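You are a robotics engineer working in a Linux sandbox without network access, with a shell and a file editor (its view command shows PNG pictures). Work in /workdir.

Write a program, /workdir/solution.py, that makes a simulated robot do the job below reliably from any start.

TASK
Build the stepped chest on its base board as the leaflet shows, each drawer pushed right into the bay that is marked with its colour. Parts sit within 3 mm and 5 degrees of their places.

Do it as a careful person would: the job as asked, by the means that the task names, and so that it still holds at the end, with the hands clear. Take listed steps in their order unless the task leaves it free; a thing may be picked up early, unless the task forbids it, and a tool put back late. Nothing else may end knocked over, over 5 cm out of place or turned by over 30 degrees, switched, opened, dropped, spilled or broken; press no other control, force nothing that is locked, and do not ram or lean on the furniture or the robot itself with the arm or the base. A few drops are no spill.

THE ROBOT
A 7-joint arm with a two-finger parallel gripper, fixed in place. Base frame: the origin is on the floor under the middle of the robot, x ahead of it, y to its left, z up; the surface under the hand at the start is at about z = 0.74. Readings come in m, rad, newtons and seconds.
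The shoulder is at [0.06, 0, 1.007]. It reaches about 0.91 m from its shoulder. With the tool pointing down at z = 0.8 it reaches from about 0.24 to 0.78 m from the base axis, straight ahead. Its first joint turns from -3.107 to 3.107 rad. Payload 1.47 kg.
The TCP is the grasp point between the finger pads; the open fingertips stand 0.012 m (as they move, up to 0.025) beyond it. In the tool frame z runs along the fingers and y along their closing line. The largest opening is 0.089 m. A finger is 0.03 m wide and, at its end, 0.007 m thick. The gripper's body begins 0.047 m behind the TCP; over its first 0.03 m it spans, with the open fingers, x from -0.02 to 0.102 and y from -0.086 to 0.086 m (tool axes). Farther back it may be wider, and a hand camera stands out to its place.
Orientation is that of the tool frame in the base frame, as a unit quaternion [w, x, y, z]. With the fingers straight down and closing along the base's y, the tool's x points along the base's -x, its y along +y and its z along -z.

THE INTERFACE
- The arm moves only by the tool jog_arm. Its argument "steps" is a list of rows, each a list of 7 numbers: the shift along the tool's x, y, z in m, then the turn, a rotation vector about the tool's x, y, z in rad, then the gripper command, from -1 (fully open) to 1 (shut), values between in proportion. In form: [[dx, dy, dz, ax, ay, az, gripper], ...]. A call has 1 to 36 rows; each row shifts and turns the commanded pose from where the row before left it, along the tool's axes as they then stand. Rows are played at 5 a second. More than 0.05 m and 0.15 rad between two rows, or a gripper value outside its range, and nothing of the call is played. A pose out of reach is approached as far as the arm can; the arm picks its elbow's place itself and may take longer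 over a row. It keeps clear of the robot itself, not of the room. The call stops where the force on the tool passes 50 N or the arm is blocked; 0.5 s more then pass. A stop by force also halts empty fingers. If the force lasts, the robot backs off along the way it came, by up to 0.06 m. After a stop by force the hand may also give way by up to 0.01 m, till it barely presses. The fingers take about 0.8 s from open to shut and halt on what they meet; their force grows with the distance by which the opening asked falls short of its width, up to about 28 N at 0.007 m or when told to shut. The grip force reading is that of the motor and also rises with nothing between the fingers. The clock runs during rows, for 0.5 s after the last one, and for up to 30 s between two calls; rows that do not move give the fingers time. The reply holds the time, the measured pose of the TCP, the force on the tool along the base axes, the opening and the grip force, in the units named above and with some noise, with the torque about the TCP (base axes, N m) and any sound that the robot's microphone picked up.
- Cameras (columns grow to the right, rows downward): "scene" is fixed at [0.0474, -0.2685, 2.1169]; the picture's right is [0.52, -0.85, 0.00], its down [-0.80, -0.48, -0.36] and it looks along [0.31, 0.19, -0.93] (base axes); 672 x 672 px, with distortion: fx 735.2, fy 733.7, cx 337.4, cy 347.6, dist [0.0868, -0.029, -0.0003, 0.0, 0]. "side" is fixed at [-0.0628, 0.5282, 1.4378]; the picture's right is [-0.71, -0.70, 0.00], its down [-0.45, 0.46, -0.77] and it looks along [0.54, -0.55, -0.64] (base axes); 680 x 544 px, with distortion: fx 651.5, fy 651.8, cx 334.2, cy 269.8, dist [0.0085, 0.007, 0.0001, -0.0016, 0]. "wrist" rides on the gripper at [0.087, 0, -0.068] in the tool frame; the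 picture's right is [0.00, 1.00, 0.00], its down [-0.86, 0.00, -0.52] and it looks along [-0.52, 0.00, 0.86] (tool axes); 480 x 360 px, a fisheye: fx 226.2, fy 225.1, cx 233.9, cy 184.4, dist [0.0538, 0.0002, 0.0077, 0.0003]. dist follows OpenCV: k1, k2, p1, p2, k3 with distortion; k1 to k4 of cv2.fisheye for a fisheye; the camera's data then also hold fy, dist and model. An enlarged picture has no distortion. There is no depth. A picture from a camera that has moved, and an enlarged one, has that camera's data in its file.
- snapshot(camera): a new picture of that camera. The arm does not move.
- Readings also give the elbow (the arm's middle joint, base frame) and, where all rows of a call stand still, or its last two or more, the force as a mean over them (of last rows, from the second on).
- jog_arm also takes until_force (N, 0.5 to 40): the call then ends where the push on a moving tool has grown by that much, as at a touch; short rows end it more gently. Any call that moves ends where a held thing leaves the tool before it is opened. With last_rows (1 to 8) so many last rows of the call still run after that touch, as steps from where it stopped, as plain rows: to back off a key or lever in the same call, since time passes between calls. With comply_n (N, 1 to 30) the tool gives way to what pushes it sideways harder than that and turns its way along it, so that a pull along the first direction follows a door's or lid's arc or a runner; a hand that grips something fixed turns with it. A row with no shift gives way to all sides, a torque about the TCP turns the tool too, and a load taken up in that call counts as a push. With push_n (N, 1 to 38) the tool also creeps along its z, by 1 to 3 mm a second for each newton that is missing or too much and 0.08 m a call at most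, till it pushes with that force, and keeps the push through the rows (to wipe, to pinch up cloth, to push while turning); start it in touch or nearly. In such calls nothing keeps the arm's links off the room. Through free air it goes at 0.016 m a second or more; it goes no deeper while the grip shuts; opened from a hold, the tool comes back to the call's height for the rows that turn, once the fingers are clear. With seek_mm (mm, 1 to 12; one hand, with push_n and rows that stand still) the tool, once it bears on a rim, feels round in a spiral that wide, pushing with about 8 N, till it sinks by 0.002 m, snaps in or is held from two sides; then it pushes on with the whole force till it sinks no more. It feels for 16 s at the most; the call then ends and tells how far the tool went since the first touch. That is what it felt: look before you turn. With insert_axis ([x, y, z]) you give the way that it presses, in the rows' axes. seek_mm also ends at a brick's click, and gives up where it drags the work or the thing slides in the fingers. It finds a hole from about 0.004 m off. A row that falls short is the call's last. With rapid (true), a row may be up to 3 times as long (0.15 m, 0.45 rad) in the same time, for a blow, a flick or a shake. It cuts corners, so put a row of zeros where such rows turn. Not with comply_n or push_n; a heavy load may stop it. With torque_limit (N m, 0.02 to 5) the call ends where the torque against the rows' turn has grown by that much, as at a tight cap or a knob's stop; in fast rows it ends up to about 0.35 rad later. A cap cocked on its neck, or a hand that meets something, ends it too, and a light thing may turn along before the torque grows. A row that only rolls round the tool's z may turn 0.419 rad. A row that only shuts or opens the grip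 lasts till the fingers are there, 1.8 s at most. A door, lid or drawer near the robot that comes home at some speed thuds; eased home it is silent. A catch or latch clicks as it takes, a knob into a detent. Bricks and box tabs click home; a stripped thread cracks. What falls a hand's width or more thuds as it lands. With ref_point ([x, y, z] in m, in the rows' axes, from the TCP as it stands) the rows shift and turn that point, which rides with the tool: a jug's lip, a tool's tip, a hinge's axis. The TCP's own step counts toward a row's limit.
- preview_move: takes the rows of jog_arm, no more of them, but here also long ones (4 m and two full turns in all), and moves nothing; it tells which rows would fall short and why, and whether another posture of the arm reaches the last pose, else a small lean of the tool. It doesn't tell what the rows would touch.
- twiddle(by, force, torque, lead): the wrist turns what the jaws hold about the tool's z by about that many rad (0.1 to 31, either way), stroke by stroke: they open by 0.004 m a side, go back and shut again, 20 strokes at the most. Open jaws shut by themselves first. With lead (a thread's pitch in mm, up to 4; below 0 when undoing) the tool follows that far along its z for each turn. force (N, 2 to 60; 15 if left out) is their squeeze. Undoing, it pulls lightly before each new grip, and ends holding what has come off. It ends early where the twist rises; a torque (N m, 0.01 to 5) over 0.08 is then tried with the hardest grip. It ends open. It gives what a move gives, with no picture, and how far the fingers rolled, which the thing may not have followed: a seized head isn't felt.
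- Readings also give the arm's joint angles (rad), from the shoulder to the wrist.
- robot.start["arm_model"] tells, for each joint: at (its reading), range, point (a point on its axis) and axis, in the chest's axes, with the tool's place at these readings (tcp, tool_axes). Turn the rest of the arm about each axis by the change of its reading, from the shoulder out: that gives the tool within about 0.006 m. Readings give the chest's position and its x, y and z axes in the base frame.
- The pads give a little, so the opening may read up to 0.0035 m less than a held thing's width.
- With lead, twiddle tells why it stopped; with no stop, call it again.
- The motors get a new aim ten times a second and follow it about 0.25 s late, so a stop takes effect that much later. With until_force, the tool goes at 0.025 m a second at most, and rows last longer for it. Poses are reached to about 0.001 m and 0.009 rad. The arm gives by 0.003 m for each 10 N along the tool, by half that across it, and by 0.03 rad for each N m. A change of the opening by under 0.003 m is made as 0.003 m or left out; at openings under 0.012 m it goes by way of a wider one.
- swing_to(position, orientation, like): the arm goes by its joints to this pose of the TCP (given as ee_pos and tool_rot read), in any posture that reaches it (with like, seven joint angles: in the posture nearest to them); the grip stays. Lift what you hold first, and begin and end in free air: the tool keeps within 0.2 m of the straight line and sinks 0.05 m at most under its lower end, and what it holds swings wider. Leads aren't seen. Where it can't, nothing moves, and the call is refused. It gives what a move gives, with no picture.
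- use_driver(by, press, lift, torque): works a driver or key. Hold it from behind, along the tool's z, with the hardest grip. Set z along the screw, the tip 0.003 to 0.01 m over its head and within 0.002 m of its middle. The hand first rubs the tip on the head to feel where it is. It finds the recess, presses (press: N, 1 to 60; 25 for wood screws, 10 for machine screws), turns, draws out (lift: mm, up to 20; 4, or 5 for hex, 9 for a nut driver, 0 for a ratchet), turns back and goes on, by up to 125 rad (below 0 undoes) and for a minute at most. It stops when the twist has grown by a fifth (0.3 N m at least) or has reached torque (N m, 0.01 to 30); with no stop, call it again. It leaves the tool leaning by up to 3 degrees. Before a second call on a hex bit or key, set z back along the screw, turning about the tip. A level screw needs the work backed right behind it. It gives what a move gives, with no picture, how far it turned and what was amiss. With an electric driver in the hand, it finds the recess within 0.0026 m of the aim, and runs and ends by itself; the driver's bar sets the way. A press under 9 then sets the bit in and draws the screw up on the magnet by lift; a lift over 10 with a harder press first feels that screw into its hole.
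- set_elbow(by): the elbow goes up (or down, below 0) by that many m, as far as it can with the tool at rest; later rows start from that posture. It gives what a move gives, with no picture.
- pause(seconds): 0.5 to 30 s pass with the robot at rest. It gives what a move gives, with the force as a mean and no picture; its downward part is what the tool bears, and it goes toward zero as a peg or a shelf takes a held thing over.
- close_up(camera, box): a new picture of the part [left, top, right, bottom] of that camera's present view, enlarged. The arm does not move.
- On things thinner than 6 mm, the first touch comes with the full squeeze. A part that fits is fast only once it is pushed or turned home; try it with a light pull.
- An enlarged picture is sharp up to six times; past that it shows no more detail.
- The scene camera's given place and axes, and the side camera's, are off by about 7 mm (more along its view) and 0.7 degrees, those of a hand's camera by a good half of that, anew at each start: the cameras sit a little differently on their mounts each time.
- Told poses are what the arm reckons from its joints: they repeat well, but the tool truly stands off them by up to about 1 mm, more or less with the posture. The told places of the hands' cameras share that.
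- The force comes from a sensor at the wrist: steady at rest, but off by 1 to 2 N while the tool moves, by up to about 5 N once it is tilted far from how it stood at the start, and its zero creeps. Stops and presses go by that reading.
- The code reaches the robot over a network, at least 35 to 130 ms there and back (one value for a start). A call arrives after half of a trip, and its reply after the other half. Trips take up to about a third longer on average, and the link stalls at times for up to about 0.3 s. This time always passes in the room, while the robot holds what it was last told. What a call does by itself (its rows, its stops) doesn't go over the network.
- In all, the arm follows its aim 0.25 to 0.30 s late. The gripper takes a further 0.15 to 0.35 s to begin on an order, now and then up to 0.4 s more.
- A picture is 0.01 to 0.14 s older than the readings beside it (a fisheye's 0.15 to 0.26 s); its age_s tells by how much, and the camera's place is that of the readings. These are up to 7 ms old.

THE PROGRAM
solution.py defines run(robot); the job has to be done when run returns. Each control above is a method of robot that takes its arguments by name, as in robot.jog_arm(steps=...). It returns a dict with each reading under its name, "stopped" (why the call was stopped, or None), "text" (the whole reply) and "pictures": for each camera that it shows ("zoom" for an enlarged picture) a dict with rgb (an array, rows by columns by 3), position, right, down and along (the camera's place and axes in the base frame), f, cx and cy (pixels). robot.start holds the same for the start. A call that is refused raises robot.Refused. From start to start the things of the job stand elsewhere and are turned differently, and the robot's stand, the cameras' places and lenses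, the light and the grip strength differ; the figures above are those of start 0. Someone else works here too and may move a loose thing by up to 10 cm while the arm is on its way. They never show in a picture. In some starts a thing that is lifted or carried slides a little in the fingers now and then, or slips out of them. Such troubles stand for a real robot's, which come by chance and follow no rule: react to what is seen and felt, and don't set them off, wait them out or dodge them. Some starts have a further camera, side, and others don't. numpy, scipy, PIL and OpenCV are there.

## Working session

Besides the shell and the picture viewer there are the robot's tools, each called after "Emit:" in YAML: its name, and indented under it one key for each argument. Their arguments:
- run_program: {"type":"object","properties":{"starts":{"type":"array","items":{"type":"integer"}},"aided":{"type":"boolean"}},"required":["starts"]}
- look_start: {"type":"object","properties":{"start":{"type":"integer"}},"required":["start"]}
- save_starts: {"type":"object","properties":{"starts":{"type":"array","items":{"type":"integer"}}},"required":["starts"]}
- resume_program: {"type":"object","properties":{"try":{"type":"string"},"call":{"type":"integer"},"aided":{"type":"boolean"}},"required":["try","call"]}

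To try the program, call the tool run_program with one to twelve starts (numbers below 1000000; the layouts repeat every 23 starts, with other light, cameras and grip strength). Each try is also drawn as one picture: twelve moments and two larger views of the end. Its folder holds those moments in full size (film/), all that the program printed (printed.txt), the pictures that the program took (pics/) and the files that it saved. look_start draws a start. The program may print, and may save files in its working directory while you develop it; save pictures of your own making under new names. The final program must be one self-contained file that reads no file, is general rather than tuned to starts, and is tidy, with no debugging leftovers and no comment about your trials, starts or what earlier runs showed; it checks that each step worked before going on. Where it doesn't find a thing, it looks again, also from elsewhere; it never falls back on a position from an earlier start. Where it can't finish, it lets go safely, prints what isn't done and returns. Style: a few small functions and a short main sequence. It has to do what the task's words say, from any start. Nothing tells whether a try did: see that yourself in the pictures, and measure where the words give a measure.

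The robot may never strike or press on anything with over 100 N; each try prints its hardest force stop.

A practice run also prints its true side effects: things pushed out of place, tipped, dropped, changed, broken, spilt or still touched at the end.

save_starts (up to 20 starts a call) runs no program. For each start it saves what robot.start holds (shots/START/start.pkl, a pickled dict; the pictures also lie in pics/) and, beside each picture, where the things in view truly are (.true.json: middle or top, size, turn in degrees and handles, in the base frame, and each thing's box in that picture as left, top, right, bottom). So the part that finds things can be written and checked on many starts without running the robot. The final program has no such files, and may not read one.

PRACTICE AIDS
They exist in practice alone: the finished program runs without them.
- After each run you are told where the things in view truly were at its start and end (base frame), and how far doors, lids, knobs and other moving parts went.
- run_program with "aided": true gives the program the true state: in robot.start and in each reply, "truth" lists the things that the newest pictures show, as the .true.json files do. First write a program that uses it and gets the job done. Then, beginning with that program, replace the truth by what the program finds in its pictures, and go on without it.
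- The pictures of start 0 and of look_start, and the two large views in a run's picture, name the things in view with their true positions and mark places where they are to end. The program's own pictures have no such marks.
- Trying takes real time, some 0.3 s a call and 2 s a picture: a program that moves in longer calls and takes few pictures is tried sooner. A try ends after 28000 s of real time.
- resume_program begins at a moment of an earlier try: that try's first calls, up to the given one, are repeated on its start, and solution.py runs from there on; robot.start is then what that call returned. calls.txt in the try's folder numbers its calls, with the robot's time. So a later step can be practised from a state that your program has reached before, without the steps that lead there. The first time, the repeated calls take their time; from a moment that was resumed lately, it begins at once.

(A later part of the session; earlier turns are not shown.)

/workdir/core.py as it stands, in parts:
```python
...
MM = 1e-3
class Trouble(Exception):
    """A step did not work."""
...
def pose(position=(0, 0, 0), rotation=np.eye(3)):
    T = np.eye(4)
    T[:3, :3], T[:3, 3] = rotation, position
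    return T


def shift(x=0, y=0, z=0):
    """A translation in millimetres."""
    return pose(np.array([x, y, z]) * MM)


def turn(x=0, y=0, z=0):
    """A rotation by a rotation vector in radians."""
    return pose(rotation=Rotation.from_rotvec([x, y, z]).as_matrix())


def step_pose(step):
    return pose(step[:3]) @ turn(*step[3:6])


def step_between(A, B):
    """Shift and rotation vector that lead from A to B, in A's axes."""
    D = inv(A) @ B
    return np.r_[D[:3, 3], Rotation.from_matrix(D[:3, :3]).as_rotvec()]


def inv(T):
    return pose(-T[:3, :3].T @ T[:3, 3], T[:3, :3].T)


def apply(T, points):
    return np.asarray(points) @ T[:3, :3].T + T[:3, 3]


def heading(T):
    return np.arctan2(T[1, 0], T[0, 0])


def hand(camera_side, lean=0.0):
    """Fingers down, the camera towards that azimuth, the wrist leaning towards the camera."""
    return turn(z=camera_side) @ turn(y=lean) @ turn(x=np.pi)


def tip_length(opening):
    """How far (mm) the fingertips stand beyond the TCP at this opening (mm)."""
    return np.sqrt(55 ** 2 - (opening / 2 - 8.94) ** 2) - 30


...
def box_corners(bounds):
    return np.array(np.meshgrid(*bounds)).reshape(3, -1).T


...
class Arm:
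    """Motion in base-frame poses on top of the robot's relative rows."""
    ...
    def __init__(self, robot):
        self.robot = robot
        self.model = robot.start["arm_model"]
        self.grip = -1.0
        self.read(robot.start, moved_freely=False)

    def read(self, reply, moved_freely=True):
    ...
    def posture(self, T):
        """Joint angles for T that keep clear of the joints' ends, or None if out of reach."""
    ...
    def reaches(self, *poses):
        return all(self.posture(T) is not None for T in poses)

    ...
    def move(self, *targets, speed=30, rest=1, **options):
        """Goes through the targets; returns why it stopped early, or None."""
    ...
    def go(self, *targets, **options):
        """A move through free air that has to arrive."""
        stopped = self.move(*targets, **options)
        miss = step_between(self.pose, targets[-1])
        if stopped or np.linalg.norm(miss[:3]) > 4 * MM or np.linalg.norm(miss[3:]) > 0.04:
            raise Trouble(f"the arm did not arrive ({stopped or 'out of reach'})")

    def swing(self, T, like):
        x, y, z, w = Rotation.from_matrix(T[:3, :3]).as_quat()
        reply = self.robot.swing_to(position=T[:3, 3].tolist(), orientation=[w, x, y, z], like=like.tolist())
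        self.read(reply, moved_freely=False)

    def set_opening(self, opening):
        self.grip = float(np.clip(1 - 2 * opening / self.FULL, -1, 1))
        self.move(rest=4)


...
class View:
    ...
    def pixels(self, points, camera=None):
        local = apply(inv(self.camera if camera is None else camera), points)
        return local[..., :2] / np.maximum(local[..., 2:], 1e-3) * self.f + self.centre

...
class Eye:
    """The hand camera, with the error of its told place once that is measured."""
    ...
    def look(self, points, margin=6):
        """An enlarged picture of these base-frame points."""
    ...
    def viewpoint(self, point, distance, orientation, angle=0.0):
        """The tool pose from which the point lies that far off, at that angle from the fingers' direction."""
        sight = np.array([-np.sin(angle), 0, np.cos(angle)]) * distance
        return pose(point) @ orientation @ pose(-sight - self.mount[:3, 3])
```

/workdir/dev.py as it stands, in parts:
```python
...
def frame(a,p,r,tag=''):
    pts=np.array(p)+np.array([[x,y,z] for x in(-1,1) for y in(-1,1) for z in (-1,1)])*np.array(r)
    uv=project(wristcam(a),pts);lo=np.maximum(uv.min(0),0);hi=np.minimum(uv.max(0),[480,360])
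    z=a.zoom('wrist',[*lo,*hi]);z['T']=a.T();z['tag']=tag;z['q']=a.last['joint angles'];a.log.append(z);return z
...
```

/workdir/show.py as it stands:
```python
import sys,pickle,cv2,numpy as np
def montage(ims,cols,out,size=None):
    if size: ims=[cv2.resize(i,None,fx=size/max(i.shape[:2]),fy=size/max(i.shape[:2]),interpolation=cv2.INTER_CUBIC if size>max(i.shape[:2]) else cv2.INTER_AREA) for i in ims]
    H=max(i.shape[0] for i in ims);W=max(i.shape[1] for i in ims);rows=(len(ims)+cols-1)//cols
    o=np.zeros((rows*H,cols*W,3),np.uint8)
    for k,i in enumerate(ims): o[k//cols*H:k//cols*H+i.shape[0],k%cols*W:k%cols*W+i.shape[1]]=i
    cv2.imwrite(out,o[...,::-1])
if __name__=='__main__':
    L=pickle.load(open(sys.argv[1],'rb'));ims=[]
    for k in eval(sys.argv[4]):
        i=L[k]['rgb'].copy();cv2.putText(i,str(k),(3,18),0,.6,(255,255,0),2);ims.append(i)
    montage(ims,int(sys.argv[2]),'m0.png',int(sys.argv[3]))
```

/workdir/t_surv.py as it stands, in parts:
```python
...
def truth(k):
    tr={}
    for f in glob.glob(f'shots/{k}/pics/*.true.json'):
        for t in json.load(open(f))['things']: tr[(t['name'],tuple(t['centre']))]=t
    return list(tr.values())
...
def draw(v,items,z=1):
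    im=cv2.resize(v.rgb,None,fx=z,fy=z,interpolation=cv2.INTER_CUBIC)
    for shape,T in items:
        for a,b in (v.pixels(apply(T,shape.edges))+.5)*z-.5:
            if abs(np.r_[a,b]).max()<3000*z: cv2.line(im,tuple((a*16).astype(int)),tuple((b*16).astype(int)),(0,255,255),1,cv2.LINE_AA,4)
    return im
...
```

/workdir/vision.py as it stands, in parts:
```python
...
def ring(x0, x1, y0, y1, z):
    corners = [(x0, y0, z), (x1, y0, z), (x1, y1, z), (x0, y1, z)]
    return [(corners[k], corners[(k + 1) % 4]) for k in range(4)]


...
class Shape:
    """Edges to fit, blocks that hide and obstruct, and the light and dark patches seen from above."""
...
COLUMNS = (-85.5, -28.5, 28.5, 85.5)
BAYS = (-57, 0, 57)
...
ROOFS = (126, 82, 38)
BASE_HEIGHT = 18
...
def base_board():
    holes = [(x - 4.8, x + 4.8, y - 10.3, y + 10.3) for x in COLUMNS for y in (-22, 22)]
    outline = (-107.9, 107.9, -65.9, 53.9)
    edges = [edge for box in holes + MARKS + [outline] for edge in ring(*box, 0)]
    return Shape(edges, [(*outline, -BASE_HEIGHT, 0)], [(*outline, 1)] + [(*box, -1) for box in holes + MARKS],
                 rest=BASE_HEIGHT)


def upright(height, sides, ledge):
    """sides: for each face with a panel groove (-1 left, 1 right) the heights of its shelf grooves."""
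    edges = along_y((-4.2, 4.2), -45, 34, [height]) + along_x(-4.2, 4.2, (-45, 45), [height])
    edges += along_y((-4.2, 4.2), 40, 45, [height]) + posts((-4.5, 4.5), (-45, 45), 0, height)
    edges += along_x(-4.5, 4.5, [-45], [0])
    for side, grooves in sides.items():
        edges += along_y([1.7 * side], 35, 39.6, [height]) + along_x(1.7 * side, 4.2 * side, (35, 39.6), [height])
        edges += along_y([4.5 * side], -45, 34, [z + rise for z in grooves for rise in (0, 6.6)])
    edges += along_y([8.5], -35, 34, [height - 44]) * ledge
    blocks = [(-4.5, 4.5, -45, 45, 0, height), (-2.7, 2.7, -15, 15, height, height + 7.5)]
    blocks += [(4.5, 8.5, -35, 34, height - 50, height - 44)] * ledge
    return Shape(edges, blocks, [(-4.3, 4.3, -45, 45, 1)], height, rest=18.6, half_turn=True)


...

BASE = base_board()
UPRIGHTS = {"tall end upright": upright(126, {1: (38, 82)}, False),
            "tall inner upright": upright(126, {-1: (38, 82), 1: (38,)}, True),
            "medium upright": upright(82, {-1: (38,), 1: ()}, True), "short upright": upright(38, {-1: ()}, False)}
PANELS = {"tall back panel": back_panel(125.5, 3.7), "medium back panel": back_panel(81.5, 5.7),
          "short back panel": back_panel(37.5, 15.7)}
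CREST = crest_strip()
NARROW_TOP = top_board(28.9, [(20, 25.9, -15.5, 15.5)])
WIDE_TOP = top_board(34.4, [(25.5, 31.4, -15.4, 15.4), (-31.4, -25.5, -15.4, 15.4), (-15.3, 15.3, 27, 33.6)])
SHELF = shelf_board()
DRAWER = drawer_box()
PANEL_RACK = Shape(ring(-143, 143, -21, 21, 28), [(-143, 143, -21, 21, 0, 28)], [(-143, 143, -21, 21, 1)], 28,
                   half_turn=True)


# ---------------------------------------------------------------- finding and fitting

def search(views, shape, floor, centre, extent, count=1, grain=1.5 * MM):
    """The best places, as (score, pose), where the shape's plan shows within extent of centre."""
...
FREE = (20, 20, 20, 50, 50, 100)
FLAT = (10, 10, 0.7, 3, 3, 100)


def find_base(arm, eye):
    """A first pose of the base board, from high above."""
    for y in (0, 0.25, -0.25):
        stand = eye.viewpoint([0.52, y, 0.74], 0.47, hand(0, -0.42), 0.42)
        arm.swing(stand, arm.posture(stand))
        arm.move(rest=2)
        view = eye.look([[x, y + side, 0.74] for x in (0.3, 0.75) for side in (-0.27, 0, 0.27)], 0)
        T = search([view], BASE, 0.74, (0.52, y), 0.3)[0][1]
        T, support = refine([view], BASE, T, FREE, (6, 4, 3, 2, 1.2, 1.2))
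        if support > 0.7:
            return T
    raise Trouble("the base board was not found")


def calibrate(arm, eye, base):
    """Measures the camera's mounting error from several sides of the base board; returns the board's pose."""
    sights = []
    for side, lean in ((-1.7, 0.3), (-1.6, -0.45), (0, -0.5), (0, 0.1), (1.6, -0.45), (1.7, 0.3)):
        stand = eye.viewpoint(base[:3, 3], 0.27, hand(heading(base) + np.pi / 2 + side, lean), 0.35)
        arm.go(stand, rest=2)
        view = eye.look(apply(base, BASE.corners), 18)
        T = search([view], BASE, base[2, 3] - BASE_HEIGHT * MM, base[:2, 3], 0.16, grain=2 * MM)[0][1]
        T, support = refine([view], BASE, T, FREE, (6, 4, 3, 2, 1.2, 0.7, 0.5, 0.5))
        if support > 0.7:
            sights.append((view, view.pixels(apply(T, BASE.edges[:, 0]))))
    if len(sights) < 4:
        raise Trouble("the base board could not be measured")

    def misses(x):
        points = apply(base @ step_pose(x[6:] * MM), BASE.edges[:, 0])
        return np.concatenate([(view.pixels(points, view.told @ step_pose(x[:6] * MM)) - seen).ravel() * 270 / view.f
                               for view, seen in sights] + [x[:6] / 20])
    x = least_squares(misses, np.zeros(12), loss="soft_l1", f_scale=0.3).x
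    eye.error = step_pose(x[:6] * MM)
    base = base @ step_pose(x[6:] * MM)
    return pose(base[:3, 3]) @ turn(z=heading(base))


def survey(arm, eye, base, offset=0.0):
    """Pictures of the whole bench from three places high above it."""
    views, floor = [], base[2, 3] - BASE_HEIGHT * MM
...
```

```bash
cd /workdir && python3 - <<'E'
s=open('vision.py').read()
a=s.index('def find_base');
s=s[:a]+'''def find_base(arm, eye):
    """A first pose of the base board from high above, with the picture."""
    for y in (0, 0.25, -0.25):
        arm.travel(eye.viewpoint([0.52, y, 0.74], 0.47, hand(0, -0.42), 0.42))
        view = eye.look([[x, y + side, 0.74] for x in (0.3, 0.75) for side in (-0.27, 0, 0.27)], 0)
        T = search([view], BASE, 0.74, (0.52, y), 0.3)[0][1]
        T, support = refine([view], BASE, T, FREE, (6, 4, 3, 2, 1.2, 1.2))
        if support > 0.7:
            return T, view
    raise Trouble("the base board was not found")


def calibrate(arm, eye):
    """Measures the camera's mounting error from several sides of the base board; returns the board's pose."""
    base, view = find_base(arm, eye)
    sights = [(view, view.pixels(apply(base, BASE.edges[:, 0])))]
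    stands = [(-1.6, 0.2, 0.35, -110), (-1.6, -0.5, 0.6, 110), (0, -0.5, 0.45, -130), (0, -0.5, 0.45, 130),
              (0, 0.2, 0.3, 0), (1.6, -0.5, 0.6, -110), (1.6, 0.2, 0.35, 110)]
    for side, lean, angle, aside in stands:
        level = hand(heading(base) + np.pi / 2 + side, lean)
        arm.go(eye.viewpoint(base[:3, 3], 0.28, level, angle) @ shift(y=aside), rest=2)
        view = eye.look(apply(base, BASE.corners), 18)
        T = search([view], BASE, base[2, 3] - BASE_HEIGHT * MM, base[:2, 3], 0.16, grain=2 * MM)[0][1]
        T, support = refine([view], BASE, T, FREE, (6, 4, 3, 2, 1.2, 0.7, 0.5, 0.5))
        if support > 0.7:
            sights.append((view, view.pixels(apply(T, BASE.edges[:, 0]))))
    if len(sights) < 5:
        raise Trouble("the base board could not be measured")

    def level_base(x):
        return pose(base[:3, 3] + x[6:9] * MM) @ turn(z=heading(base) + x[9] * MM)

    def misses(x):
        points = apply(level_base(x), BASE.edges[:, 0])
        return np.concatenate([(view.pixels(points, view.told @ step_pose(x[:6] * MM)) - seen).ravel() * 270 / view.f
                               for view, seen in sights])
    x = least_squares(misses, np.zeros(10), loss="soft_l1", f_scale=0.3).x
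    eye.error = step_pose(x[:6] * MM)
    return level_base(x)


def survey(arm, eye, base, offset=0.0):
    """Pictures of the whole bench from three places high above it."""
    views, floor = [], base[2, 3] - BASE_HEIGHT * MM
    sides = np.array([0.32, 0, -0.32]) * (1 if arm.pose[1, 3] > base[1, 3] else -1)
    for y in base[1, 3] + sides + offset:
        x = base[0, 3] - 0.04
        arm.travel(eye.viewpoint([x, y, floor], 0.47, hand(0, -0.42), 0.42))
        for near, far in ((-0.2, 0.2), (0.08, 0.52)):
            views.append(eye.look([[x + a, y + b, floor] for a in (near, far) for b in (-0.25, 0, 0.25)], 0))
    return views
'''
s=s.replace('''PANEL_RACK = Shape(ring(-143, 143, -21, 21, 28), [(-143, 143, -21, 21, 0, 28)], [(-143, 143, -21, 21, 1)], 28,
                   half_turn=True)''','''UPRIGHT_RACK = rack_block(100, 54, 24)
PANEL_RACK = rack_block(143, 21, 28)''')
s=s.replace('''BASE = base_board()''','''def rack_block(half_length, half_depth, height):
    outline = (-half_length, half_length, -half_depth, half_depth)
    return Shape(ring(*outline, height), [(*outline, 0, height)], [(*outline, 1)], height, half_turn=True)


BASE = base_board()''')
open('vision.py','w').write(s)
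s=open('core.py').read()
s=s.replace('''    def swing(self, T, like):
        x, y, z, w = Rotation.from_matrix(T[:3, :3]).as_quat()
        reply = self.robot.swing_to(position=T[:3, 3].tolist(), orientation=[w, x, y, z], like=like.tolist())
        self.read(reply, moved_freely=False)
''','''    def overhead(self, T):
        """The pose above T, clear of the bench and well within reach."""
        spoke = T[:2, 3] - [0.06, 0]
        spoke *= min(1, 0.55 / np.linalg.norm(spoke))
        return pose([0.06 + spoke[0], spoke[1], max(T[2, 3], 1.09)], T[:3, :3])

    def travel(self, T):
        """Up, across the bench by the joints, and down to T."""
        like, above = self.posture(T), self.overhead(T)
        if like is None:
            raise Trouble("a place is out of reach")
        if self.pose[2, 3] < 1.08:
            self.go(self.overhead(self.pose), rest=0)
        x, y, z, w = Rotation.from_matrix(above[:3, :3]).as_quat()
        reply = self.robot.swing_to(position=above[:3, 3].tolist(), orientation=[w, x, y, z], like=like.tolist())
        self.read(reply, moved_freely=False)
        self.go(T, rest=2)
''')
open('core.py','w').write(s)
E
cat > devrun.py <<'E'
"""development hooks: logs every fit with its pictures"""
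import sys,pickle,copy,traceback,time
sys.path.insert(0,'/workdir')
import numpy as np
import core,vision
np.set_printoptions(suppress=True,precision=1,linewidth=200)
LOG=[];VIEWS=[]
_refine=vision.refine
def refine(views,shape,T,*a,**k):
    o=_refine(views,shape,T,*a,**k)
    if len(views)<=2:
        ids=[]
        for v in views:
            if not any(v is w for w in VIEWS): VIEWS.append(v)
            ids.append([v is w for w in VIEWS].index(True))
        LOG.append(dict(who=sys._getframe(1).f_code.co_name,ids=ids,shape=shape,T0=T,T=o[0],sup=o[1],a=a,k=k))
    return o
vision.refine=refine
def dump(extra=None):
    out=[]
    for v in VIEWS:
        w=copy.copy(v);w.smooth=None;w.eye=copy.copy(v.eye);w.eye.arm=None;w.eye.lens=None;out.append(w)
    pickle.dump((LOG,out,extra),open('log.pkl','wb'))
def load(run):
    import glob,cv2
    L,V,X=pickle.load(open(glob.glob(f'/workdir/runs/{run}/log.pkl')[0],'rb'))
    for v in V: v.smooth=cv2.GaussianBlur(np.sqrt(v.rgb.astype(np.float32)),(0,0),0.7)
    return L,V,X
E
cat > solution.py <<'E'
import sys
sys.path.insert(0,'/workdir')
import devrun
from vision import *
def run(robot):
    arm=Arm(robot);eye=Eye(arm)
    base=calibrate(arm,eye)
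    print([round(l['sup'],2) for l in devrun.LOG],base[:3,3]*1e3,round(np.degrees(heading(base)),2))
    V=survey(arm,eye,base);floor=base[2,3]-.018
    devrun.VIEWS+=V;n=len(devrun.VIEWS);racks=[]
    for shape in (UPRIGHT_RACK,PANEL_RACK):
        T=search(V,shape,floor,(.55,base[1,3]),np.array([.35,.62]),1,grain=2*MM)[0][1]
        T,s=refine(V,shape,T,FLAT,(4,3,2,1.2,1.2));racks.append(T)
        for side in (-.5,.5):
            st=eye.viewpoint(apply(T,[0,0,.06]),.30,hand(heading(T)+np.pi/2+side,-.95+.42-.2),.2)
            arm.travel(st)
            devrun.VIEWS.append(eye.look(apply(T,box_corners([(-shape.size[0]*MM,shape.size[0]*MM),(-.05,.05),(0,.15)]))))
    devrun.dump((base,racks,n))
E
```

```text
(no output)
```

Emit:
run_program:
  starts: [3,6,8]

```text
start 3: the program ran to its end; ended at 83 s after 46 calls; force stops 0; side effects: none; picture: runs/009_start3/film.png
truly, at the start (base frame, m): tall end upright middle [0.764, 0.299, 0.819], turned -55.0 degrees; tall inner upright middle [0.823, 0.216, 0.819], turned -55.0 degrees; medium upright middle [0.736, 0.338, 0.797], turned -55.0 degrees; short upright middle [0.793, 0.258, 0.775], turned -55.0 degrees; tall back panel middle [0.673, -0.248, 0.807], turned -94.0 degrees; medium back panel middle [0.678, -0.178, 0.787], turned -94.0 degrees; short back panel middle [0.669, -0.318, 0.775], turned -94.0 degrees; wide top board middle [0.394, 0.438, 0.764], turned -91.0 degrees; narrow top board middle [0.393, 0.335, 0.764], turned -91.0 degrees; narrow top board middle [0.391, 0.242, 0.764], turned -91.0 degrees; crest strip middle [0.664, -0.388, 0.77], turned -94.0 degrees; blue chest drawer middle [0.559, -0.197, 0.758], turned -91.0 degrees; shelf board middle [0.564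, 0.478, 0.763], turned -77.0 degrees; blue chest drawer middle [0.436, -0.123, 0.758], turned 84.0 degrees; shelf board middle [0.584, 0.395, 0.763], turned -77.0 degrees; blue chest drawer middle [0.399, -0.358, 0.758], turned -72.0 degrees
truly, at the end (base frame, m): tall end upright middle [0.764, 0.299, 0.819], turned -55.0 degrees; tall inner upright middle [0.823, 0.216, 0.819], turned -55.0 degrees; medium upright middle [0.736, 0.338, 0.797], turned -55.0 degrees; short upright middle [0.793, 0.258, 0.775], turned -55.0 degrees; tall back panel middle [0.673, -0.248, 0.807], turned -94.0 degrees; medium back panel middle [0.678, -0.178, 0.787], turned -94.0 degrees; short back panel middle [0.669, -0.318, 0.775], turned -94.0 degrees; wide top board middle [0.394, 0.438, 0.764], turned -91.0 degrees; narrow top board middle [0.393, 0.335, 0.764], turned -91.0 degrees; narrow top board middle [0.391, 0.242, 0.764], turned -91.0 degrees; crest strip middle [0.664, -0.388, 0.77], turned -94.0 degrees; blue chest drawer middle [0.559, -0.197, 0.758], turned -91.0 degrees; shelf board middle [0.564, 0.478, 0.763], turned -77.0 degrees; blue chest drawer middle [0.436, -0.123, 0.758], turned 84.0 degrees; shelf board middle [0.584, 0.395, 0.763], turned -77.0 degrees; blue chest drawer middle [0.399, -0.358, 0.758], turned -72.0 degrees
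[1.0, 0.99, 1.0, 1.0, 1.0, 0.98, 0.99, 0.99] [565.7  71.  757.7] -89.9

start 6: the program ran to its end; ended at 80 s after 46 calls; force stops 0; side effects: none; picture: runs/009_start6/film.png
truly, at the start (base frame, m): tall end upright middle [0.665, 0.326, 0.819], turned -88.0 degrees; tall inner upright middle [0.669, 0.224, 0.819], turned -88.0 degrees; medium upright middle [0.663, 0.374, 0.797], turned -88.0 degrees; short upright middle [0.667, 0.276, 0.775], turned -88.0 degrees; tall back panel middle [0.656, -0.316, 0.807], turned -94.0 degrees; medium back panel middle [0.661, -0.246, 0.787], turned -94.0 degrees; short back panel middle [0.651, -0.386, 0.775], turned -94.0 degrees; wide top board middle [0.408, 0.421, 0.764], turned -88.0 degrees; narrow top board middle [0.411, 0.317, 0.764], turned -88.0 degrees; narrow top board middle [0.415, 0.225, 0.764], turned -88.0 degrees; crest strip middle [0.647, -0.456, 0.77], turned -94.0 degrees; blue chest drawer middle [0.541, -0.318, 0.758], turned -90.0 degrees; shelf board middle [0.518, 0.378, 0.763], turned -80.0 degrees; blue chest drawer middle [0.411, -0.175, 0.758], turned 135.0 degrees; shelf board middle [0.533, 0.294, 0.763], turned -80.0 degrees; blue chest drawer middle [0.445, -0.474, 0.758], turned 18.0 degrees
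truly, at the end (base frame, m): tall end upright middle [0.665, 0.326, 0.819], turned -88.0 degrees; tall inner upright middle [0.669, 0.224, 0.819], turned -88.0 degrees; medium upright middle [0.663, 0.374, 0.797], turned -88.0 degrees; short upright middle [0.667, 0.276, 0.775], turned -88.0 degrees; tall back panel middle [0.656, -0.316, 0.807], turned -94.0 degrees; medium back panel middle [0.661, -0.246, 0.787], turned -94.0 degrees; short back panel middle [0.651, -0.386, 0.775], turned -94.0 degrees; wide top board middle [0.408, 0.421, 0.764], turned -88.0 degrees; narrow top board middle [0.411, 0.317, 0.764], turned -88.0 degrees; narrow top board middle [0.415, 0.225, 0.764], turned -88.0 degrees; crest strip middle [0.647, -0.456, 0.77], turned -94.0 degrees; blue chest drawer middle [0.541, -0.318, 0.758], turned -90.0 degrees; shelf board middle [0.518, 0.378, 0.763], turned -80.0 degrees; blue chest drawer middle [0.411, -0.175, 0.758], turned 135.0 degrees; shelf board middle [0.533, 0.294, 0.763], turned -80.0 degrees; blue chest drawer middle [0.445, -0.474, 0.758], turned 18.0 degrees
[0.99, 0.89, 0.91, 0.99, 0.99, 0.9, 0.92, 0.87] [564.  -30.  758.2] -90.05

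start 8: the program ran to its end; ended at 78 s after 46 calls; force stops 0; side effects: none; picture: runs/009_start8/film.png
truly, at the start (base frame, m): tall end upright middle [0.692, 0.076, 0.819], turned -54.0 degrees; tall inner upright middle [0.751, -0.007, 0.819], turned -54.0 degrees; medium upright middle [0.664, 0.115, 0.797], turned -54.0 degrees; short upright middle [0.721, 0.035, 0.775], turned -54.0 degrees; tall back panel middle [0.658, -0.327, 0.807], turned -100.0 degrees; medium back panel middle [0.67, -0.258, 0.787], turned -100.0 degrees; short back panel middle [0.646, -0.396, 0.775], turned -100.0 degrees; wide top board middle [0.367, 0.189, 0.764], turned -102.0 degrees; narrow top board middle [0.346, 0.088, 0.764], turned -102.0 degrees; narrow top board middle [0.328, -0.003, 0.764], turned -102.0 degrees; crest strip middle [0.634, -0.465, 0.77], turned -100.0 degrees; blue chest drawer middle [0.523, -0.404, 0.758], turned -93.0 degrees; shelf board middle [0.509, 0.233, 0.763], turned -103.0 degrees; blue chest drawer middle [0.361, -0.304, 0.758], turned -80.0 degrees; shelf board middle [0.489, 0.15, 0.763], turned -103.0 degrees; blue chest drawer middle [0.371, -0.556, 0.758], turned 61.0 degrees
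truly, at the end (base frame, m): tall end upright middle [0.692, 0.076, 0.819], turned -54.0 degrees; tall inner upright middle [0.751, -0.007, 0.819], turned -54.0 degrees; medium upright middle [0.664, 0.115, 0.797], turned -54.0 degrees; short upright middle [0.721, 0.035, 0.775], turned -54.0 degrees; tall back panel middle [0.658, -0.327, 0.807], turned -100.0 degrees; medium back panel middle [0.67, -0.258, 0.787], turned -100.0 degrees; short back panel middle [0.646, -0.396, 0.775], turned -100.0 degrees; wide top board middle [0.367, 0.189, 0.764], turned -102.0 degrees; narrow top board middle [0.346, 0.088, 0.764], turned -102.0 degrees; narrow top board middle [0.328, -0.003, 0.764], turned -102.0 degrees; crest strip middle [0.634, -0.465, 0.77], turned -100.0 degrees; blue chest drawer middle [0.523, -0.404, 0.758], turned -93.0 degrees; shelf board middle [0.509, 0.233, 0.763], turned -103.0 degrees; blue chest drawer middle [0.361, -0.304, 0.758], turned -80.0 degrees; shelf board middle [0.489, 0.15, 0.763], turned -103.0 degrees; blue chest drawer middle [0.371, -0.556, 0.758], turned 61.0 degrees
[1.0, 0.99, 1.0, 0.99, 1.0, 1.0, 0.98, 1.0] [ 514.9 -129.9  757.9] -90.02
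```

```bash
cd /workdir && cat > t6.py <<'E'
from t_surv import *
import devrun
ims=[]
for k in (3,6,8):
    L,V,(base,racks,n)=devrun.load(f'009_start{k}');tr=truth(k)
    for j,(rs,slots,shapes) in enumerate(((UPRIGHT_RACK,(-75,-25,25,75),UPRIGHTS),(PANEL_RACK,(-105,-35,35,105),{**PANELS,'crest':CREST}))):
        W=V[n+2*j:n+2*j+2]
        rack,s=refine(W,rs,racks[j],(10,10,3,3,3,100),(6,4,3,2,1.2,1));items=[(rs,rack)]
        print(k,'rack',round(s,2),round((rack[2,3]-base[2,3]+.018)*1e3,1))
        for name,shape in shapes.items():
            o=[];best=(0,)
            for x in slots:
                T,sup=refine(W,shape,rack@shift(x,0,shape.rest),(1.5,1.5,.7,10,10,10),(3,2,1.2,1,1),[(rack,rs.blocks)])
                o.append(round(sup,2))
                if sup>best[0]: best=(sup,T)
            items.append((shape,best[1]))
            print('  ',name[:8],o,near(tr,best[1],shape),step_between(rack,best[1])*1e3)
        if k!=8: ims+=[draw(w,items) for w in W]
montage(ims,4,'m0.png')
E
python3 t6.py
```

```text
3 rack 0.73 0.6
   tall end [0.5, 0.95, 0.27, 0.92] ('tall end uprig', array([0.1, 1.3, 5.9]), np.float64(0.3)) [-24.9   0.2  17.7   0.6  -4.3  -1.2]
   tall inn [0.41, 0.8, 0.3, 0.94] ('tall inner upr', array([0.2, 1.2, 5.9]), np.float64(0.3)) [75.1  0.3 18.   1.2 -5.6 -1.2]
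   medium u [0.87, 0.49, 0.38, 0.79] ('medium upright', array([0.4, 1.9, 5.3]), np.float64(0.2)) [-75.5   0.6  17.1   1.8   1.6  -2.9]
   short up [0.64, 0.44, 0.89, 0.7] ('short upright', array([-0. ,  1.6,  5.2]), np.float64(0.2)) [24.8  0.2 17.2  0.6 -1.9 -3. ]
3 rack 0.76 13.2
   tall bac [0.34, 0.45, 0.36, 0.1] ('tall back pane', array([-4. , -1.5, 12.1]), np.float64(0.2)) [-34.9   0.5   3.6   0.5   3.5  -1.4]
   medium b [0.5, 0.14, 0.16, 0.09] ('medium back pa', array([-5. , -1.6, 11.8]), np.float64(0.1)) [-104.9   -0.1    5.6    0.9    2.    -1.7]
   short ba [0.18, 0.07, 0.47, 0.23] ('short back pan', array([-6.5, -0.5, 12.3]), np.float64(0.3)) [34.4 -1.4 15.5  2.6 -0.7  0.6]
   crest [0.16, 0.11, 0.22, 0.58] ('crest strip', array([-4.6, -0.2, 17.1]), np.float64(0.0)) [104.2  -0.1  22.5   0.4   1.   -3.6]
6 rack 0.75 0.9
   tall end [0.38, 0.89, 0.23, 0.94] ('tall inner upr', array([-0.7,  1.3,  6.1]), np.float64(0.2)) [75.5  1.1 17.5 -1.4 -7.5  1. ]
   tall inn [0.26, 0.71, 0.29, 0.93] ('tall inner upr', array([-0.7, -0.6,  6.2]), np.float64(0.2)) [75.4  1.  17.6 -2.4 -6.6  1.3]
   medium u [0.76, 0.5, 0.34, 0.74] ('medium upright', array([-1. , -0.9,  6.5]), np.float64(0.3)) [-74.8   0.3  17.5   0.1  -2.6   2.7]
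   short up [0.48, 0.41, 0.77, 0.57] ('short upright', array([-1.5, -0.6,  6.7]), np.float64(-0.1)) [24.9  0.1 17.9 -0.5  1.6 -3.5]
6 rack 0.4 0.1
   tall bac [0.41, 0.55, 0.31, 0.04] ('tall back pane', array([-0.1, -0.1,  0.1]), np.float64(0.3)) [-34.5   1.5   4.   -4.8  -3.5   2.6]
   medium b [0.52, 0.28, 0.23, 0.12] ('medium back pa', array([-1. , -0.4, -0.2]), np.float64(-0.0)) [-104.5    1.3    5.5   -0.9    1.1   -3.4]
   short ba [0.18, 0.21, 0.31, 0.32] ('crest strip', array([-1. ,  0.3,  4.6]), np.float64(0.1)) [105.3   1.2  15.8  -1.9   0.5  -1.4]
   crest [0.21, 0.11, 0.22, 0.58] ('crest strip', array([-1.3,  0.3,  4. ]), np.float64(0.1)) [105.3   0.9  22.7  -1.4   0.3  -1.3]
8 rack 0.75 0.3
   tall end [0.47, 0.99, 0.28, 0.94] ('tall end uprig', array([-0.5, -0.2,  6.2]), np.float64(-0.4)) [-24.9  -0.3  18.2  -1.4   0.2  -0.1]
   tall inn [0.36, 0.83, 0.34, 0.94] ('tall inner upr', array([ 0.2, -0.1,  6. ]), np.float64(-0.4)) [75.5  0.2 18.1  1.  -4.2 -0.3]
   medium u [0.87, 0.55, 0.36, 0.8] ('medium upright', array([-0.3,  0.1,  6. ]), np.float64(-0.4)) [-75.1   0.1  18.    0.6   0.7  -0.8]
   short up [0.56, 0.52, 0.93, 0.72] ('short upright', array([-0.2,  0.5,  5.7]), np.float64(-0.5)) [25.   0.1 17.8 -0.1 -0.8 -1.7]
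8 rack 0.57 0.1
   tall bac [0.55, 0.82, 0.25, 0.12] ('tall back pane', array([ 0.6,  0.7, -1.2]), np.float64(-0.3)) [-34.8   1.5   3.1   5.5  -1.1  -6.9]
   medium b [0.68, 0.23, 0.12, 0.2] ('medium back pa', array([ 0.9,  0.7, -0.1]), np.float64(-0.0)) [-105.     1.2    6.2   -7.2   -0.1   -2. ]
   short ba [0.18, 0.11, 0.44, 0.36] ('short back pan', array([-0.8,  0.1, -0.5]), np.float64(0.1)) [35.9 -0.  15.7  0.1  0.2  1.2]
   crest [0.16, 0.33, 0.28, 1.0] ('crest strip', array([0.4, 0.4, 4.1]), np.float64(0.1)) [105.5   1.2  22.7  -0.9  -0.1  -0.1]
```

View /workdir/m0.png

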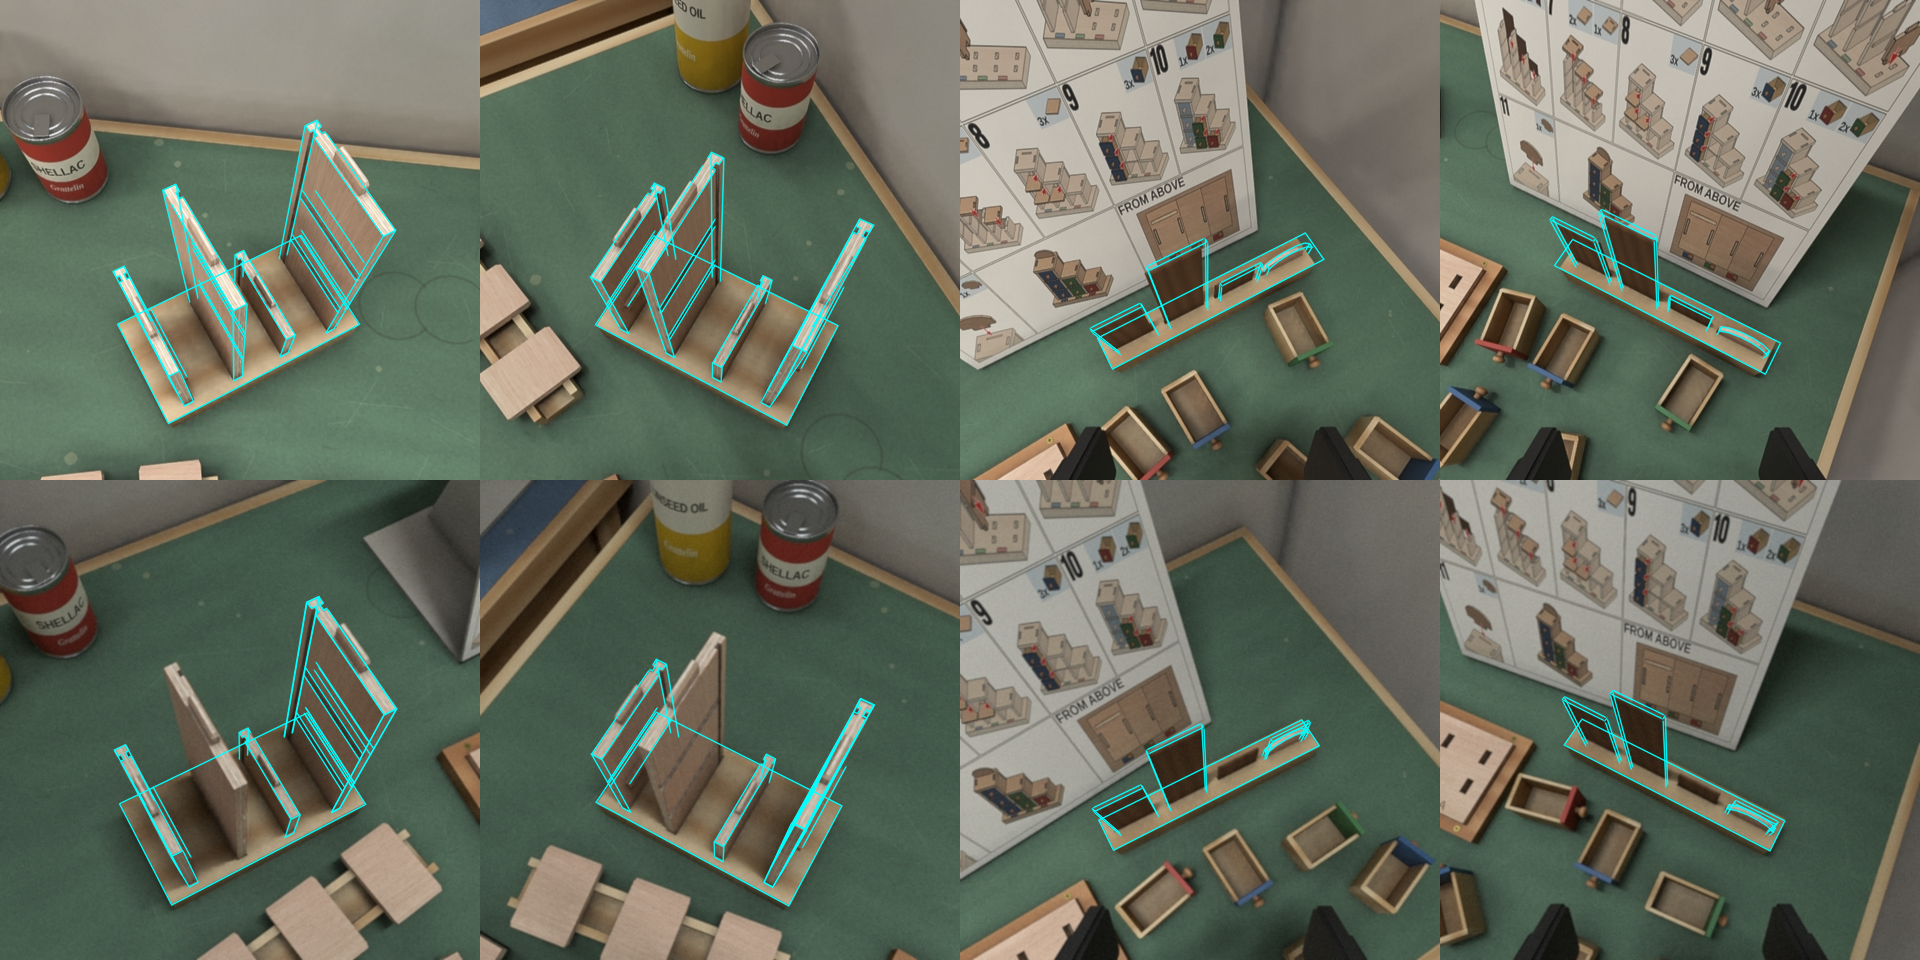

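```bash
cd /workdir && python3 - <<'E'
s=open('vision.py').read()
s=s.replace('''    return Shape(ring(*outline, height), [(*outline, 0, height)], [(*outline, 1)], height, half_turn=True)''','''    edges = ring(*outline, height) + ring(*outline, 0)
    return Shape(edges, [(*outline, 0, height)], [(*outline, 1)], height, half_turn=True)''')
s=s.replace("FLAT = (10, 10, 0.7, 3, 3, 100)","FLAT = (10, 10, 0.1, 0.5, 0.5, 100)")
s=s.replace("rest=18.6","rest=18.3")
s=s.replace('''# ---------------------------------------------------------------- finding and fitting
''','''def joined(parts):
    """One shape of several (shape, offset in mm)."""
    return Shape(np.concatenate([shape.edges / MM + at for shape, at in parts]),
                 np.concatenate([shape.blocks / MM + np.array(at)[:, None] for shape, at in parts]))


# ---------------------------------------------------------------- finding and fitting
''')
open('vision.py','w').write(s)
s=open('core.py').read()
s=s.replace('''    def set_opening(self, opening):
        self.grip = float(np.clip(1 - 2 * opening / self.FULL, -1, 1))
        self.move(rest=4)
''','''    def settle(self, T, point, tolerance, across=(1, 1, 1)):
        """Goes to T again and again until that point of the tool is within tolerance (mm) along the base axes named."""
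        for attempt in range(12):
            miss = (apply(T, point) - apply(self.pose, point)) / MM * across
            if np.linalg.norm(miss) < tolerance * (1 + attempt / 12):
                return
            self.go(T @ shift(z=-3) @ turn(*self.dice.normal(size=3) * 0.008), T, rest=2)

    def set_opening(self, opening, wait=True):
        self.grip = float(np.clip(1 - 2 * opening / self.FULL, -1, 1))
        if wait:
            self.move(rest=4)
''')
s=s.replace("        self.grip = -1.0\n","        self.grip = -1.0\n        self.dice = np.random.default_rng(0)\n")
open('core.py','w').write(s)
E
cat > skills.py <<'E'
from collections import namedtuple
from scipy.optimize import linear_sum_assignment
from vision import *

Part = namedtuple("Part", "name shape place fit")


# ---------------------------------------------------------------- the bench

class Bench:
    """What is known of the bench: the chest so far and where the loose parts are."""
    RACKS = ((UPRIGHT_RACK, (-75, -25, 25, 75), UPRIGHTS), (PANEL_RACK, (-105, -35, 35, 105), {**PANELS, "crest strip": CREST}))

    def __init__(self, robot, plan):
        self.arm = Arm(robot)
        self.eye = Eye(self.arm)
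        self.chest = calibrate(self.arm, self.eye)
        self.floor = self.chest[2, 3] - BASE_HEIGHT * MM
        self.wanted, self.built, self.stock, self.racks, self.surveys = list(plan), [], [], {}, 0

    def chest_shape(self):
        return joined([(BASE, (0, 0, 0))] + [(part.shape, part.place) for part in self.built])

    def candidates(self, views, shape, count):
        """Fitted poses of the shape on the bench, away from the chest and the parts already found."""
        taken = [(self.chest, BASE)] + [(T, shape) for _, shape, T in self.stock]
        for score, T in search(views, shape, self.floor, self.chest[:2, 3], np.array([0.37, 0.62]), count, 2 * MM):
            middle = apply(T, shape.corners.mean(0))
            if not any((abs(apply(inv(P), middle) - other.corners.mean(0))[:2] < np.ptp(other.corners, axis=0)[:2] / 2 + 10 * MM).all() for P, other in taken):
                yield (score, *refine(views, shape, T, FLAT, (4, 3, 2, 1.2, 1.2)))

    def stock_rack(self, views, rack, slots, shapes):
        """Finds a rack, looks at it from two sides and tells which part stands in which slot."""
        for _, T, _ in self.candidates(views, rack, 3):
            close = []
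            for side in (-0.5, 0.5):
                self.arm.travel(self.eye.viewpoint(apply(T, [0, 0, 0.06]), 0.3, hand(heading(T) + np.pi / 2 + side, -0.7), 0.2))
                close.append(self.eye.look(apply(T, box_corners([(slots[0] - 30, slots[-1] + 30), (-45, 45), (10, 140)]) * MM), 0))
            T, _ = refine(close, rack, T, FLAT, (6, 4, 3, 2, 1.2, 1))
            fits = [[refine(close, shape, T @ shift(x, 0, shape.rest), (1.5, 1.5, 0.5, 10, 10, 10), (3, 2, 1.2, 1, 1),
                            [(T, rack.blocks)]) for x in slots] for shape in shapes.values()]
            _, choice = linear_sum_assignment([[-support for _, support in row] for row in fits])
            found = [row[slot] for row, slot in zip(fits, choice)]
            if np.mean([support for _, support in found]) > 0.35:
                self.racks[rack] = T
                self.stock += [(name, shape, P) for (name, shape), (P, _) in zip(shapes.items(), found)]
                return

    def take_stock(self):
        """Surveys the bench, from somewhat different places each time."""
        views = survey(self.arm, self.eye, self.chest, (0, 0.07, -0.07)[self.surveys % 3])
        self.surveys += 1
        self.stock, self.racks = [], {}
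        names = [part.name for part in self.wanted]
        for name, shape in (("wide top board", WIDE_TOP), ("narrow top board", NARROW_TOP), ("shelf board", SHELF)):
            found = [T for score, T, support in self.candidates(views, shape, 12) if score > 0.6 and support > 0.6]
            self.stock += [(name, shape, T) for T in found[:names.count(name)]]
        for rack, slots, shapes in self.RACKS:
            shapes = {name: shape for name, shape in shapes.items() if name in names}
            if shapes:
                self.stock_rack(views, rack, slots, shapes)

    def find(self, part):
        """Takes one such part off the stock list, with its pose."""
        for _ in range(4):
            for k, (name, _, T) in enumerate(self.stock):
                if name == part.name:
                    del self.stock[k]
                    return T
            self.take_stock()
        raise Trouble("it was not found")

    def surroundings(self):
        return ([(T, shape.blocks) for _, shape, T in self.stock] + [(T, rack.blocks) for rack, T in self.racks.items()]
                + [(self.chest, self.chest_shape().blocks)])


# ---------------------------------------------------------------- taking, aiming, letting go

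LEANS = (0, 0.18, 0.35, 0.5)


def pinch(at, depth, width, camera_side, lean):
    """A grasp from above whose fingers cross the point at (mm) and end depth beyond it."""
    return shift(*at) @ hand(camera_side, lean) @ shift(z=depth - tip_length(width))


def take(bench, part, grasps, width, lift):
    """Grips the part with the first grasp within reach and lifts it; returns its pose in the tool frame."""
    arm = bench.arm
    for _ in range(4):
        T = bench.find(part)
        grasp = next((G for G in grasps if arm.reaches(T @ G, T @ shift(z=lift + 30) @ G)), None)
        if grasp is None:
            raise Trouble("it is out of reach")
        arm.set_opening(width + 12, wait=False)
        arm.travel(T @ shift(z=50) @ grasp)
        view = bench.eye.look(apply(T, part.shape.corners), 10)
        T, support = refine([view], part.shape, T, (3, 3, 1, 10, 10, 20), blockers=bench.surroundings())
        if support < 0.3:
            continue
        arm.go(T @ shift(z=30) @ grasp, rest=0)
        stopped = arm.move(T @ grasp, speed=10, until_force=8)
        if not stopped:
            arm.set_opening(0)
            held = inv(arm.pose) @ T
            if abs(arm.opening + 1.5 - width) < 3.5:
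                arm.go(pose([0, 0, lift * MM]) @ arm.aim, speed=10, rest=0)
                return held
            arm.set_opening(width + 12)
        arm.go(T @ shift(z=60) @ grasp)
    raise Trouble("it could not be gripped")


def measure(bench, part, held, focus):
    """One picture of the held part over its place: the chest's pose and the part's pose in the tool frame."""
    arm, chest = bench.arm, bench.chest_shape()
    T = arm.pose @ held
    view = bench.eye.look(np.r_[apply(T, part.shape.corners), apply(bench.chest @ shift(*part.place), np.array(focus) * MM)])
    grip = apply(inv(held), [0, 0, 0.012])
    closing = abs(held[1, :3]) > 0.7
    spread = np.r_[np.where(closing, 0.5, 4), np.where(closing, 60, 8)]
    T, support = refine([view], part.shape, T, spread, (5, 3, 2, 1.2, 0.7, 0.5, 0.5), [(bench.chest, chest.blocks)], grip)
    seen, _ = refine([view], chest, bench.chest, (1, 1, 0.3, 0.5, 0.5, 3), (2, 1.2, 0.7, 0.5, 0.5), [(T, part.shape.blocks)])
    return seen, inv(view.tool) @ T


def lower_in(bench, part, held, entry, focus):
    """Lowers the held part into its place, which it enters that high (mm) above it."""
    arm, place = bench.arm, shift(*part.place)
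    arm.travel(bench.chest @ place @ shift(z=entry + 15) @ inv(held))
    chest, held = measure(bench, part, held, focus)
    for _ in range(3):
        arm.go(chest @ place @ shift(z=entry + 4) @ inv(held), speed=10, rest=2)
        chest, held = measure(bench, part, held, focus)
        arm.settle(chest @ place @ shift(z=entry + 2) @ inv(held), held[:3, 3], 0.4, (1, 1, 0.2))
        arm.move(chest @ place @ shift(z=entry - 4) @ inv(held), speed=1.5, rest=0, until_force=5) or \
            arm.move(chest @ place @ shift(z=-1.5) @ inv(held), speed=3, rest=2, until_force=8)
        short = (inv(chest @ place) @ arm.pose @ held)[2, 3] / MM
        print(part.name, "short", round(short, 1), arm.reply["stopped"], arm.reply["force"])
        if short < 1.5:
            return
    raise Trouble("it did not go in")


def let_go(bench, part, width):
    """Opens, draws back and checks that the part sits in its place."""
    arm = bench.arm
    arm.set_opening(width + 7)
    arm.go(pose([0, 0, 45 * MM]) @ arm.aim, speed=10, rest=2)
    place = bench.chest @ shift(*part.place)
    view = bench.eye.look(apply(place, part.shape.corners), 10)
    T, support = refine([view], part.shape, place, (2, 2, 2, 20, 20, 20), blockers=[(bench.chest, bench.chest_shape().blocks)])
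    print("  placed", round(support, 2), step_between(place, T) * 1e3)


def fit_upright(bench, part):
    grasps = [pinch((0, 0, part.shape.plan_z), 18, 9, -np.pi / 2, lean) for lean in LEANS]
    held = take(bench, part, grasps, 9, 25)
    arm = bench.arm
    arm.go(arm.aim @ held @ shift(0, -60, 150) @ inv(held), rest=0)
    lower_in(bench, part, held, 12, [(x, y, 0) for x in (-35, 35) for y in (-66, 10)])
    let_go(bench, part, 9)


def fit_panel(bench, part):
    height = part.shape.size[2]
    grasps = [pinch((-2, 0, height), 16, 4, np.pi, lean) for lean in LEANS]
    held = take(bench, part, grasps, 4, 32) @ turn(z=np.pi)
    arm = bench.arm
    arm.go(arm.aim @ held @ shift(0, 40, 130) @ inv(held), rest=0)
    left = ROOFS[max(0, BAYS.index(part.place[0]) - 1)]
    lower_in(bench, part, held, left, [(x, y, z) for x in (-35, 35) for y in (-40, 10) for z in (height, left)])
    let_go(bench, part, 4)


PLAN = [Part(name, shape, (x, 0, 0), fit_upright) for (name, shape), x in zip(UPRIGHTS.items(), COLUMNS)]
PLAN += [Part(name, shape, (x, 37.3, 0), fit_panel) for (name, shape), x in zip(PANELS.items(), BAYS)]
E
cat > solution.py <<'E'
import sys
sys.path.insert(0,'/workdir')
import devrun
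from skills import *
def run(robot):
    try:
        bench=Bench(robot,PLAN)
        for part in PLAN[:4]:
            n=len(devrun.LOG)
            part.fit(bench,part)
            bench.wanted.remove(part);bench.built.append(part)
            print('  ',[(l['who'][:2],round(l['sup'],2)) for l in devrun.LOG[n:] if l['who']!='stock_rack'])
    finally:
        devrun.dump()
E
```

```text
(no output)
```

Emit:
run_program:
  starts: [0]

```text
start 0: the program crashed; ended at 133 s after 78 calls; force stops 0; side effects: chest upright is still touched; picture: runs/010_start0/film.png
truly, at the start (base frame, m): tall end upright middle [0.686, 0.182, 0.819], turned -61.0 degrees; tall inner upright middle [0.736, 0.093, 0.819], turned -61.0 degrees; medium upright middle [0.662, 0.224, 0.797], turned -61.0 degrees; short upright middle [0.711, 0.138, 0.775], turned -61.0 degrees; tall back panel middle [0.648, -0.281, 0.807], turned -90.0 degrees; medium back panel middle [0.648, -0.212, 0.787], turned -90.0 degrees; short back panel middle [0.647, -0.351, 0.775], turned -90.0 degrees; wide top board middle [0.335, 0.253, 0.764], turned -88.0 degrees; narrow top board middle [0.338, 0.15, 0.764], turned -88.0 degrees; narrow top board middle [0.341, 0.057, 0.764], turned -88.0 degrees; crest strip middle [0.647, -0.421, 0.77], turned -90.0 degrees; blue chest drawer middle [0.496, -0.339, 0.758], turned 99.0 degrees; shelf board middle [0.458, 0.334, 0.763], turned -68.0 degrees; blue chest drawer middle [0.347, -0.231, 0.758], turned -82.0 degrees; shelf board middle [0.49, 0.255, 0.763], turned -68.0 degrees; blue chest drawer middle [0.348, -0.447, 0.758], turned -79.0 degrees
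truly, at the end (base frame, m): tall end upright middle [0.513, 0.055, 0.831], turned -90.0 degrees; tall inner upright middle [0.736, 0.093, 0.819], turned -61.0 degrees; medium upright middle [0.662, 0.224, 0.797], turned -61.0 degrees; short upright middle [0.711, 0.138, 0.775], turned -61.0 degrees; tall back panel middle [0.648, -0.281, 0.807], turned -90.0 degrees; medium back panel middle [0.648, -0.212, 0.787], turned -90.0 degrees; short back panel middle [0.647, -0.351, 0.775], turned -90.0 degrees; wide top board middle [0.335, 0.253, 0.764], turned -88.0 degrees; narrow top board middle [0.338, 0.15, 0.764], turned -88.0 degrees; narrow top board middle [0.341, 0.057, 0.764], turned -88.0 degrees; crest strip middle [0.647, -0.421, 0.77], turned -90.0 degrees; blue chest drawer middle [0.496, -0.339, 0.758], turned 99.0 degrees; shelf board middle [0.458, 0.334, 0.763], turned -68.0 degrees; blue chest drawer middle [0.347, -0.231, 0.758], turned -82.0 degrees; shelf board middle [0.49, 0.255, 0.763], turned -68.0 degrees; blue chest drawer middle [0.348, -0.447, 0.758], turned -79.0 degrees
tall end upright short 10.1 stopped in row 5: the force on the tool changed by as much as was asked; the commanded pose now lies on the row's line, as far along as the tool got [0.0, 0.3, 0.5]
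tall end upright short 11.0 stopped in row 5: the force on the tool changed by as much as was asked; the commanded pose now lies on the row's line, as far along as the tool got [-0.2, 0.3, 1.0]
tall end upright short 11.0 stopped in row 5: the force on the tool changed by as much as was asked; the commanded pose now lies on the row's line, as far along as the tool got [0.3, 0.0, 0.8]
Traceback (most recent call last):
  File "solution.py", line 10, in run
    part.fit(bench,part)
    ~~~~~~~~^^^^^^^^^^^^
  File "/workdir/skills.py", line 162, in fit_upright
    lower_in(bench, part, held, 12, [(x, y, 0) for x in (-35, 35) for y in (-66, 10)])
    ~~~~~~~~^^^^^^^^^^^^^^^^^^^^^^^^^^^^^^^^^^^^^^^^^^^^^^^^^^^^^^^^^^^^^^^^^^^^^^^^^^
  File "/workdir/skills.py", line 143, in lower_in
    raise Trouble("it did not go in")
core.Trouble: it did not go in
```

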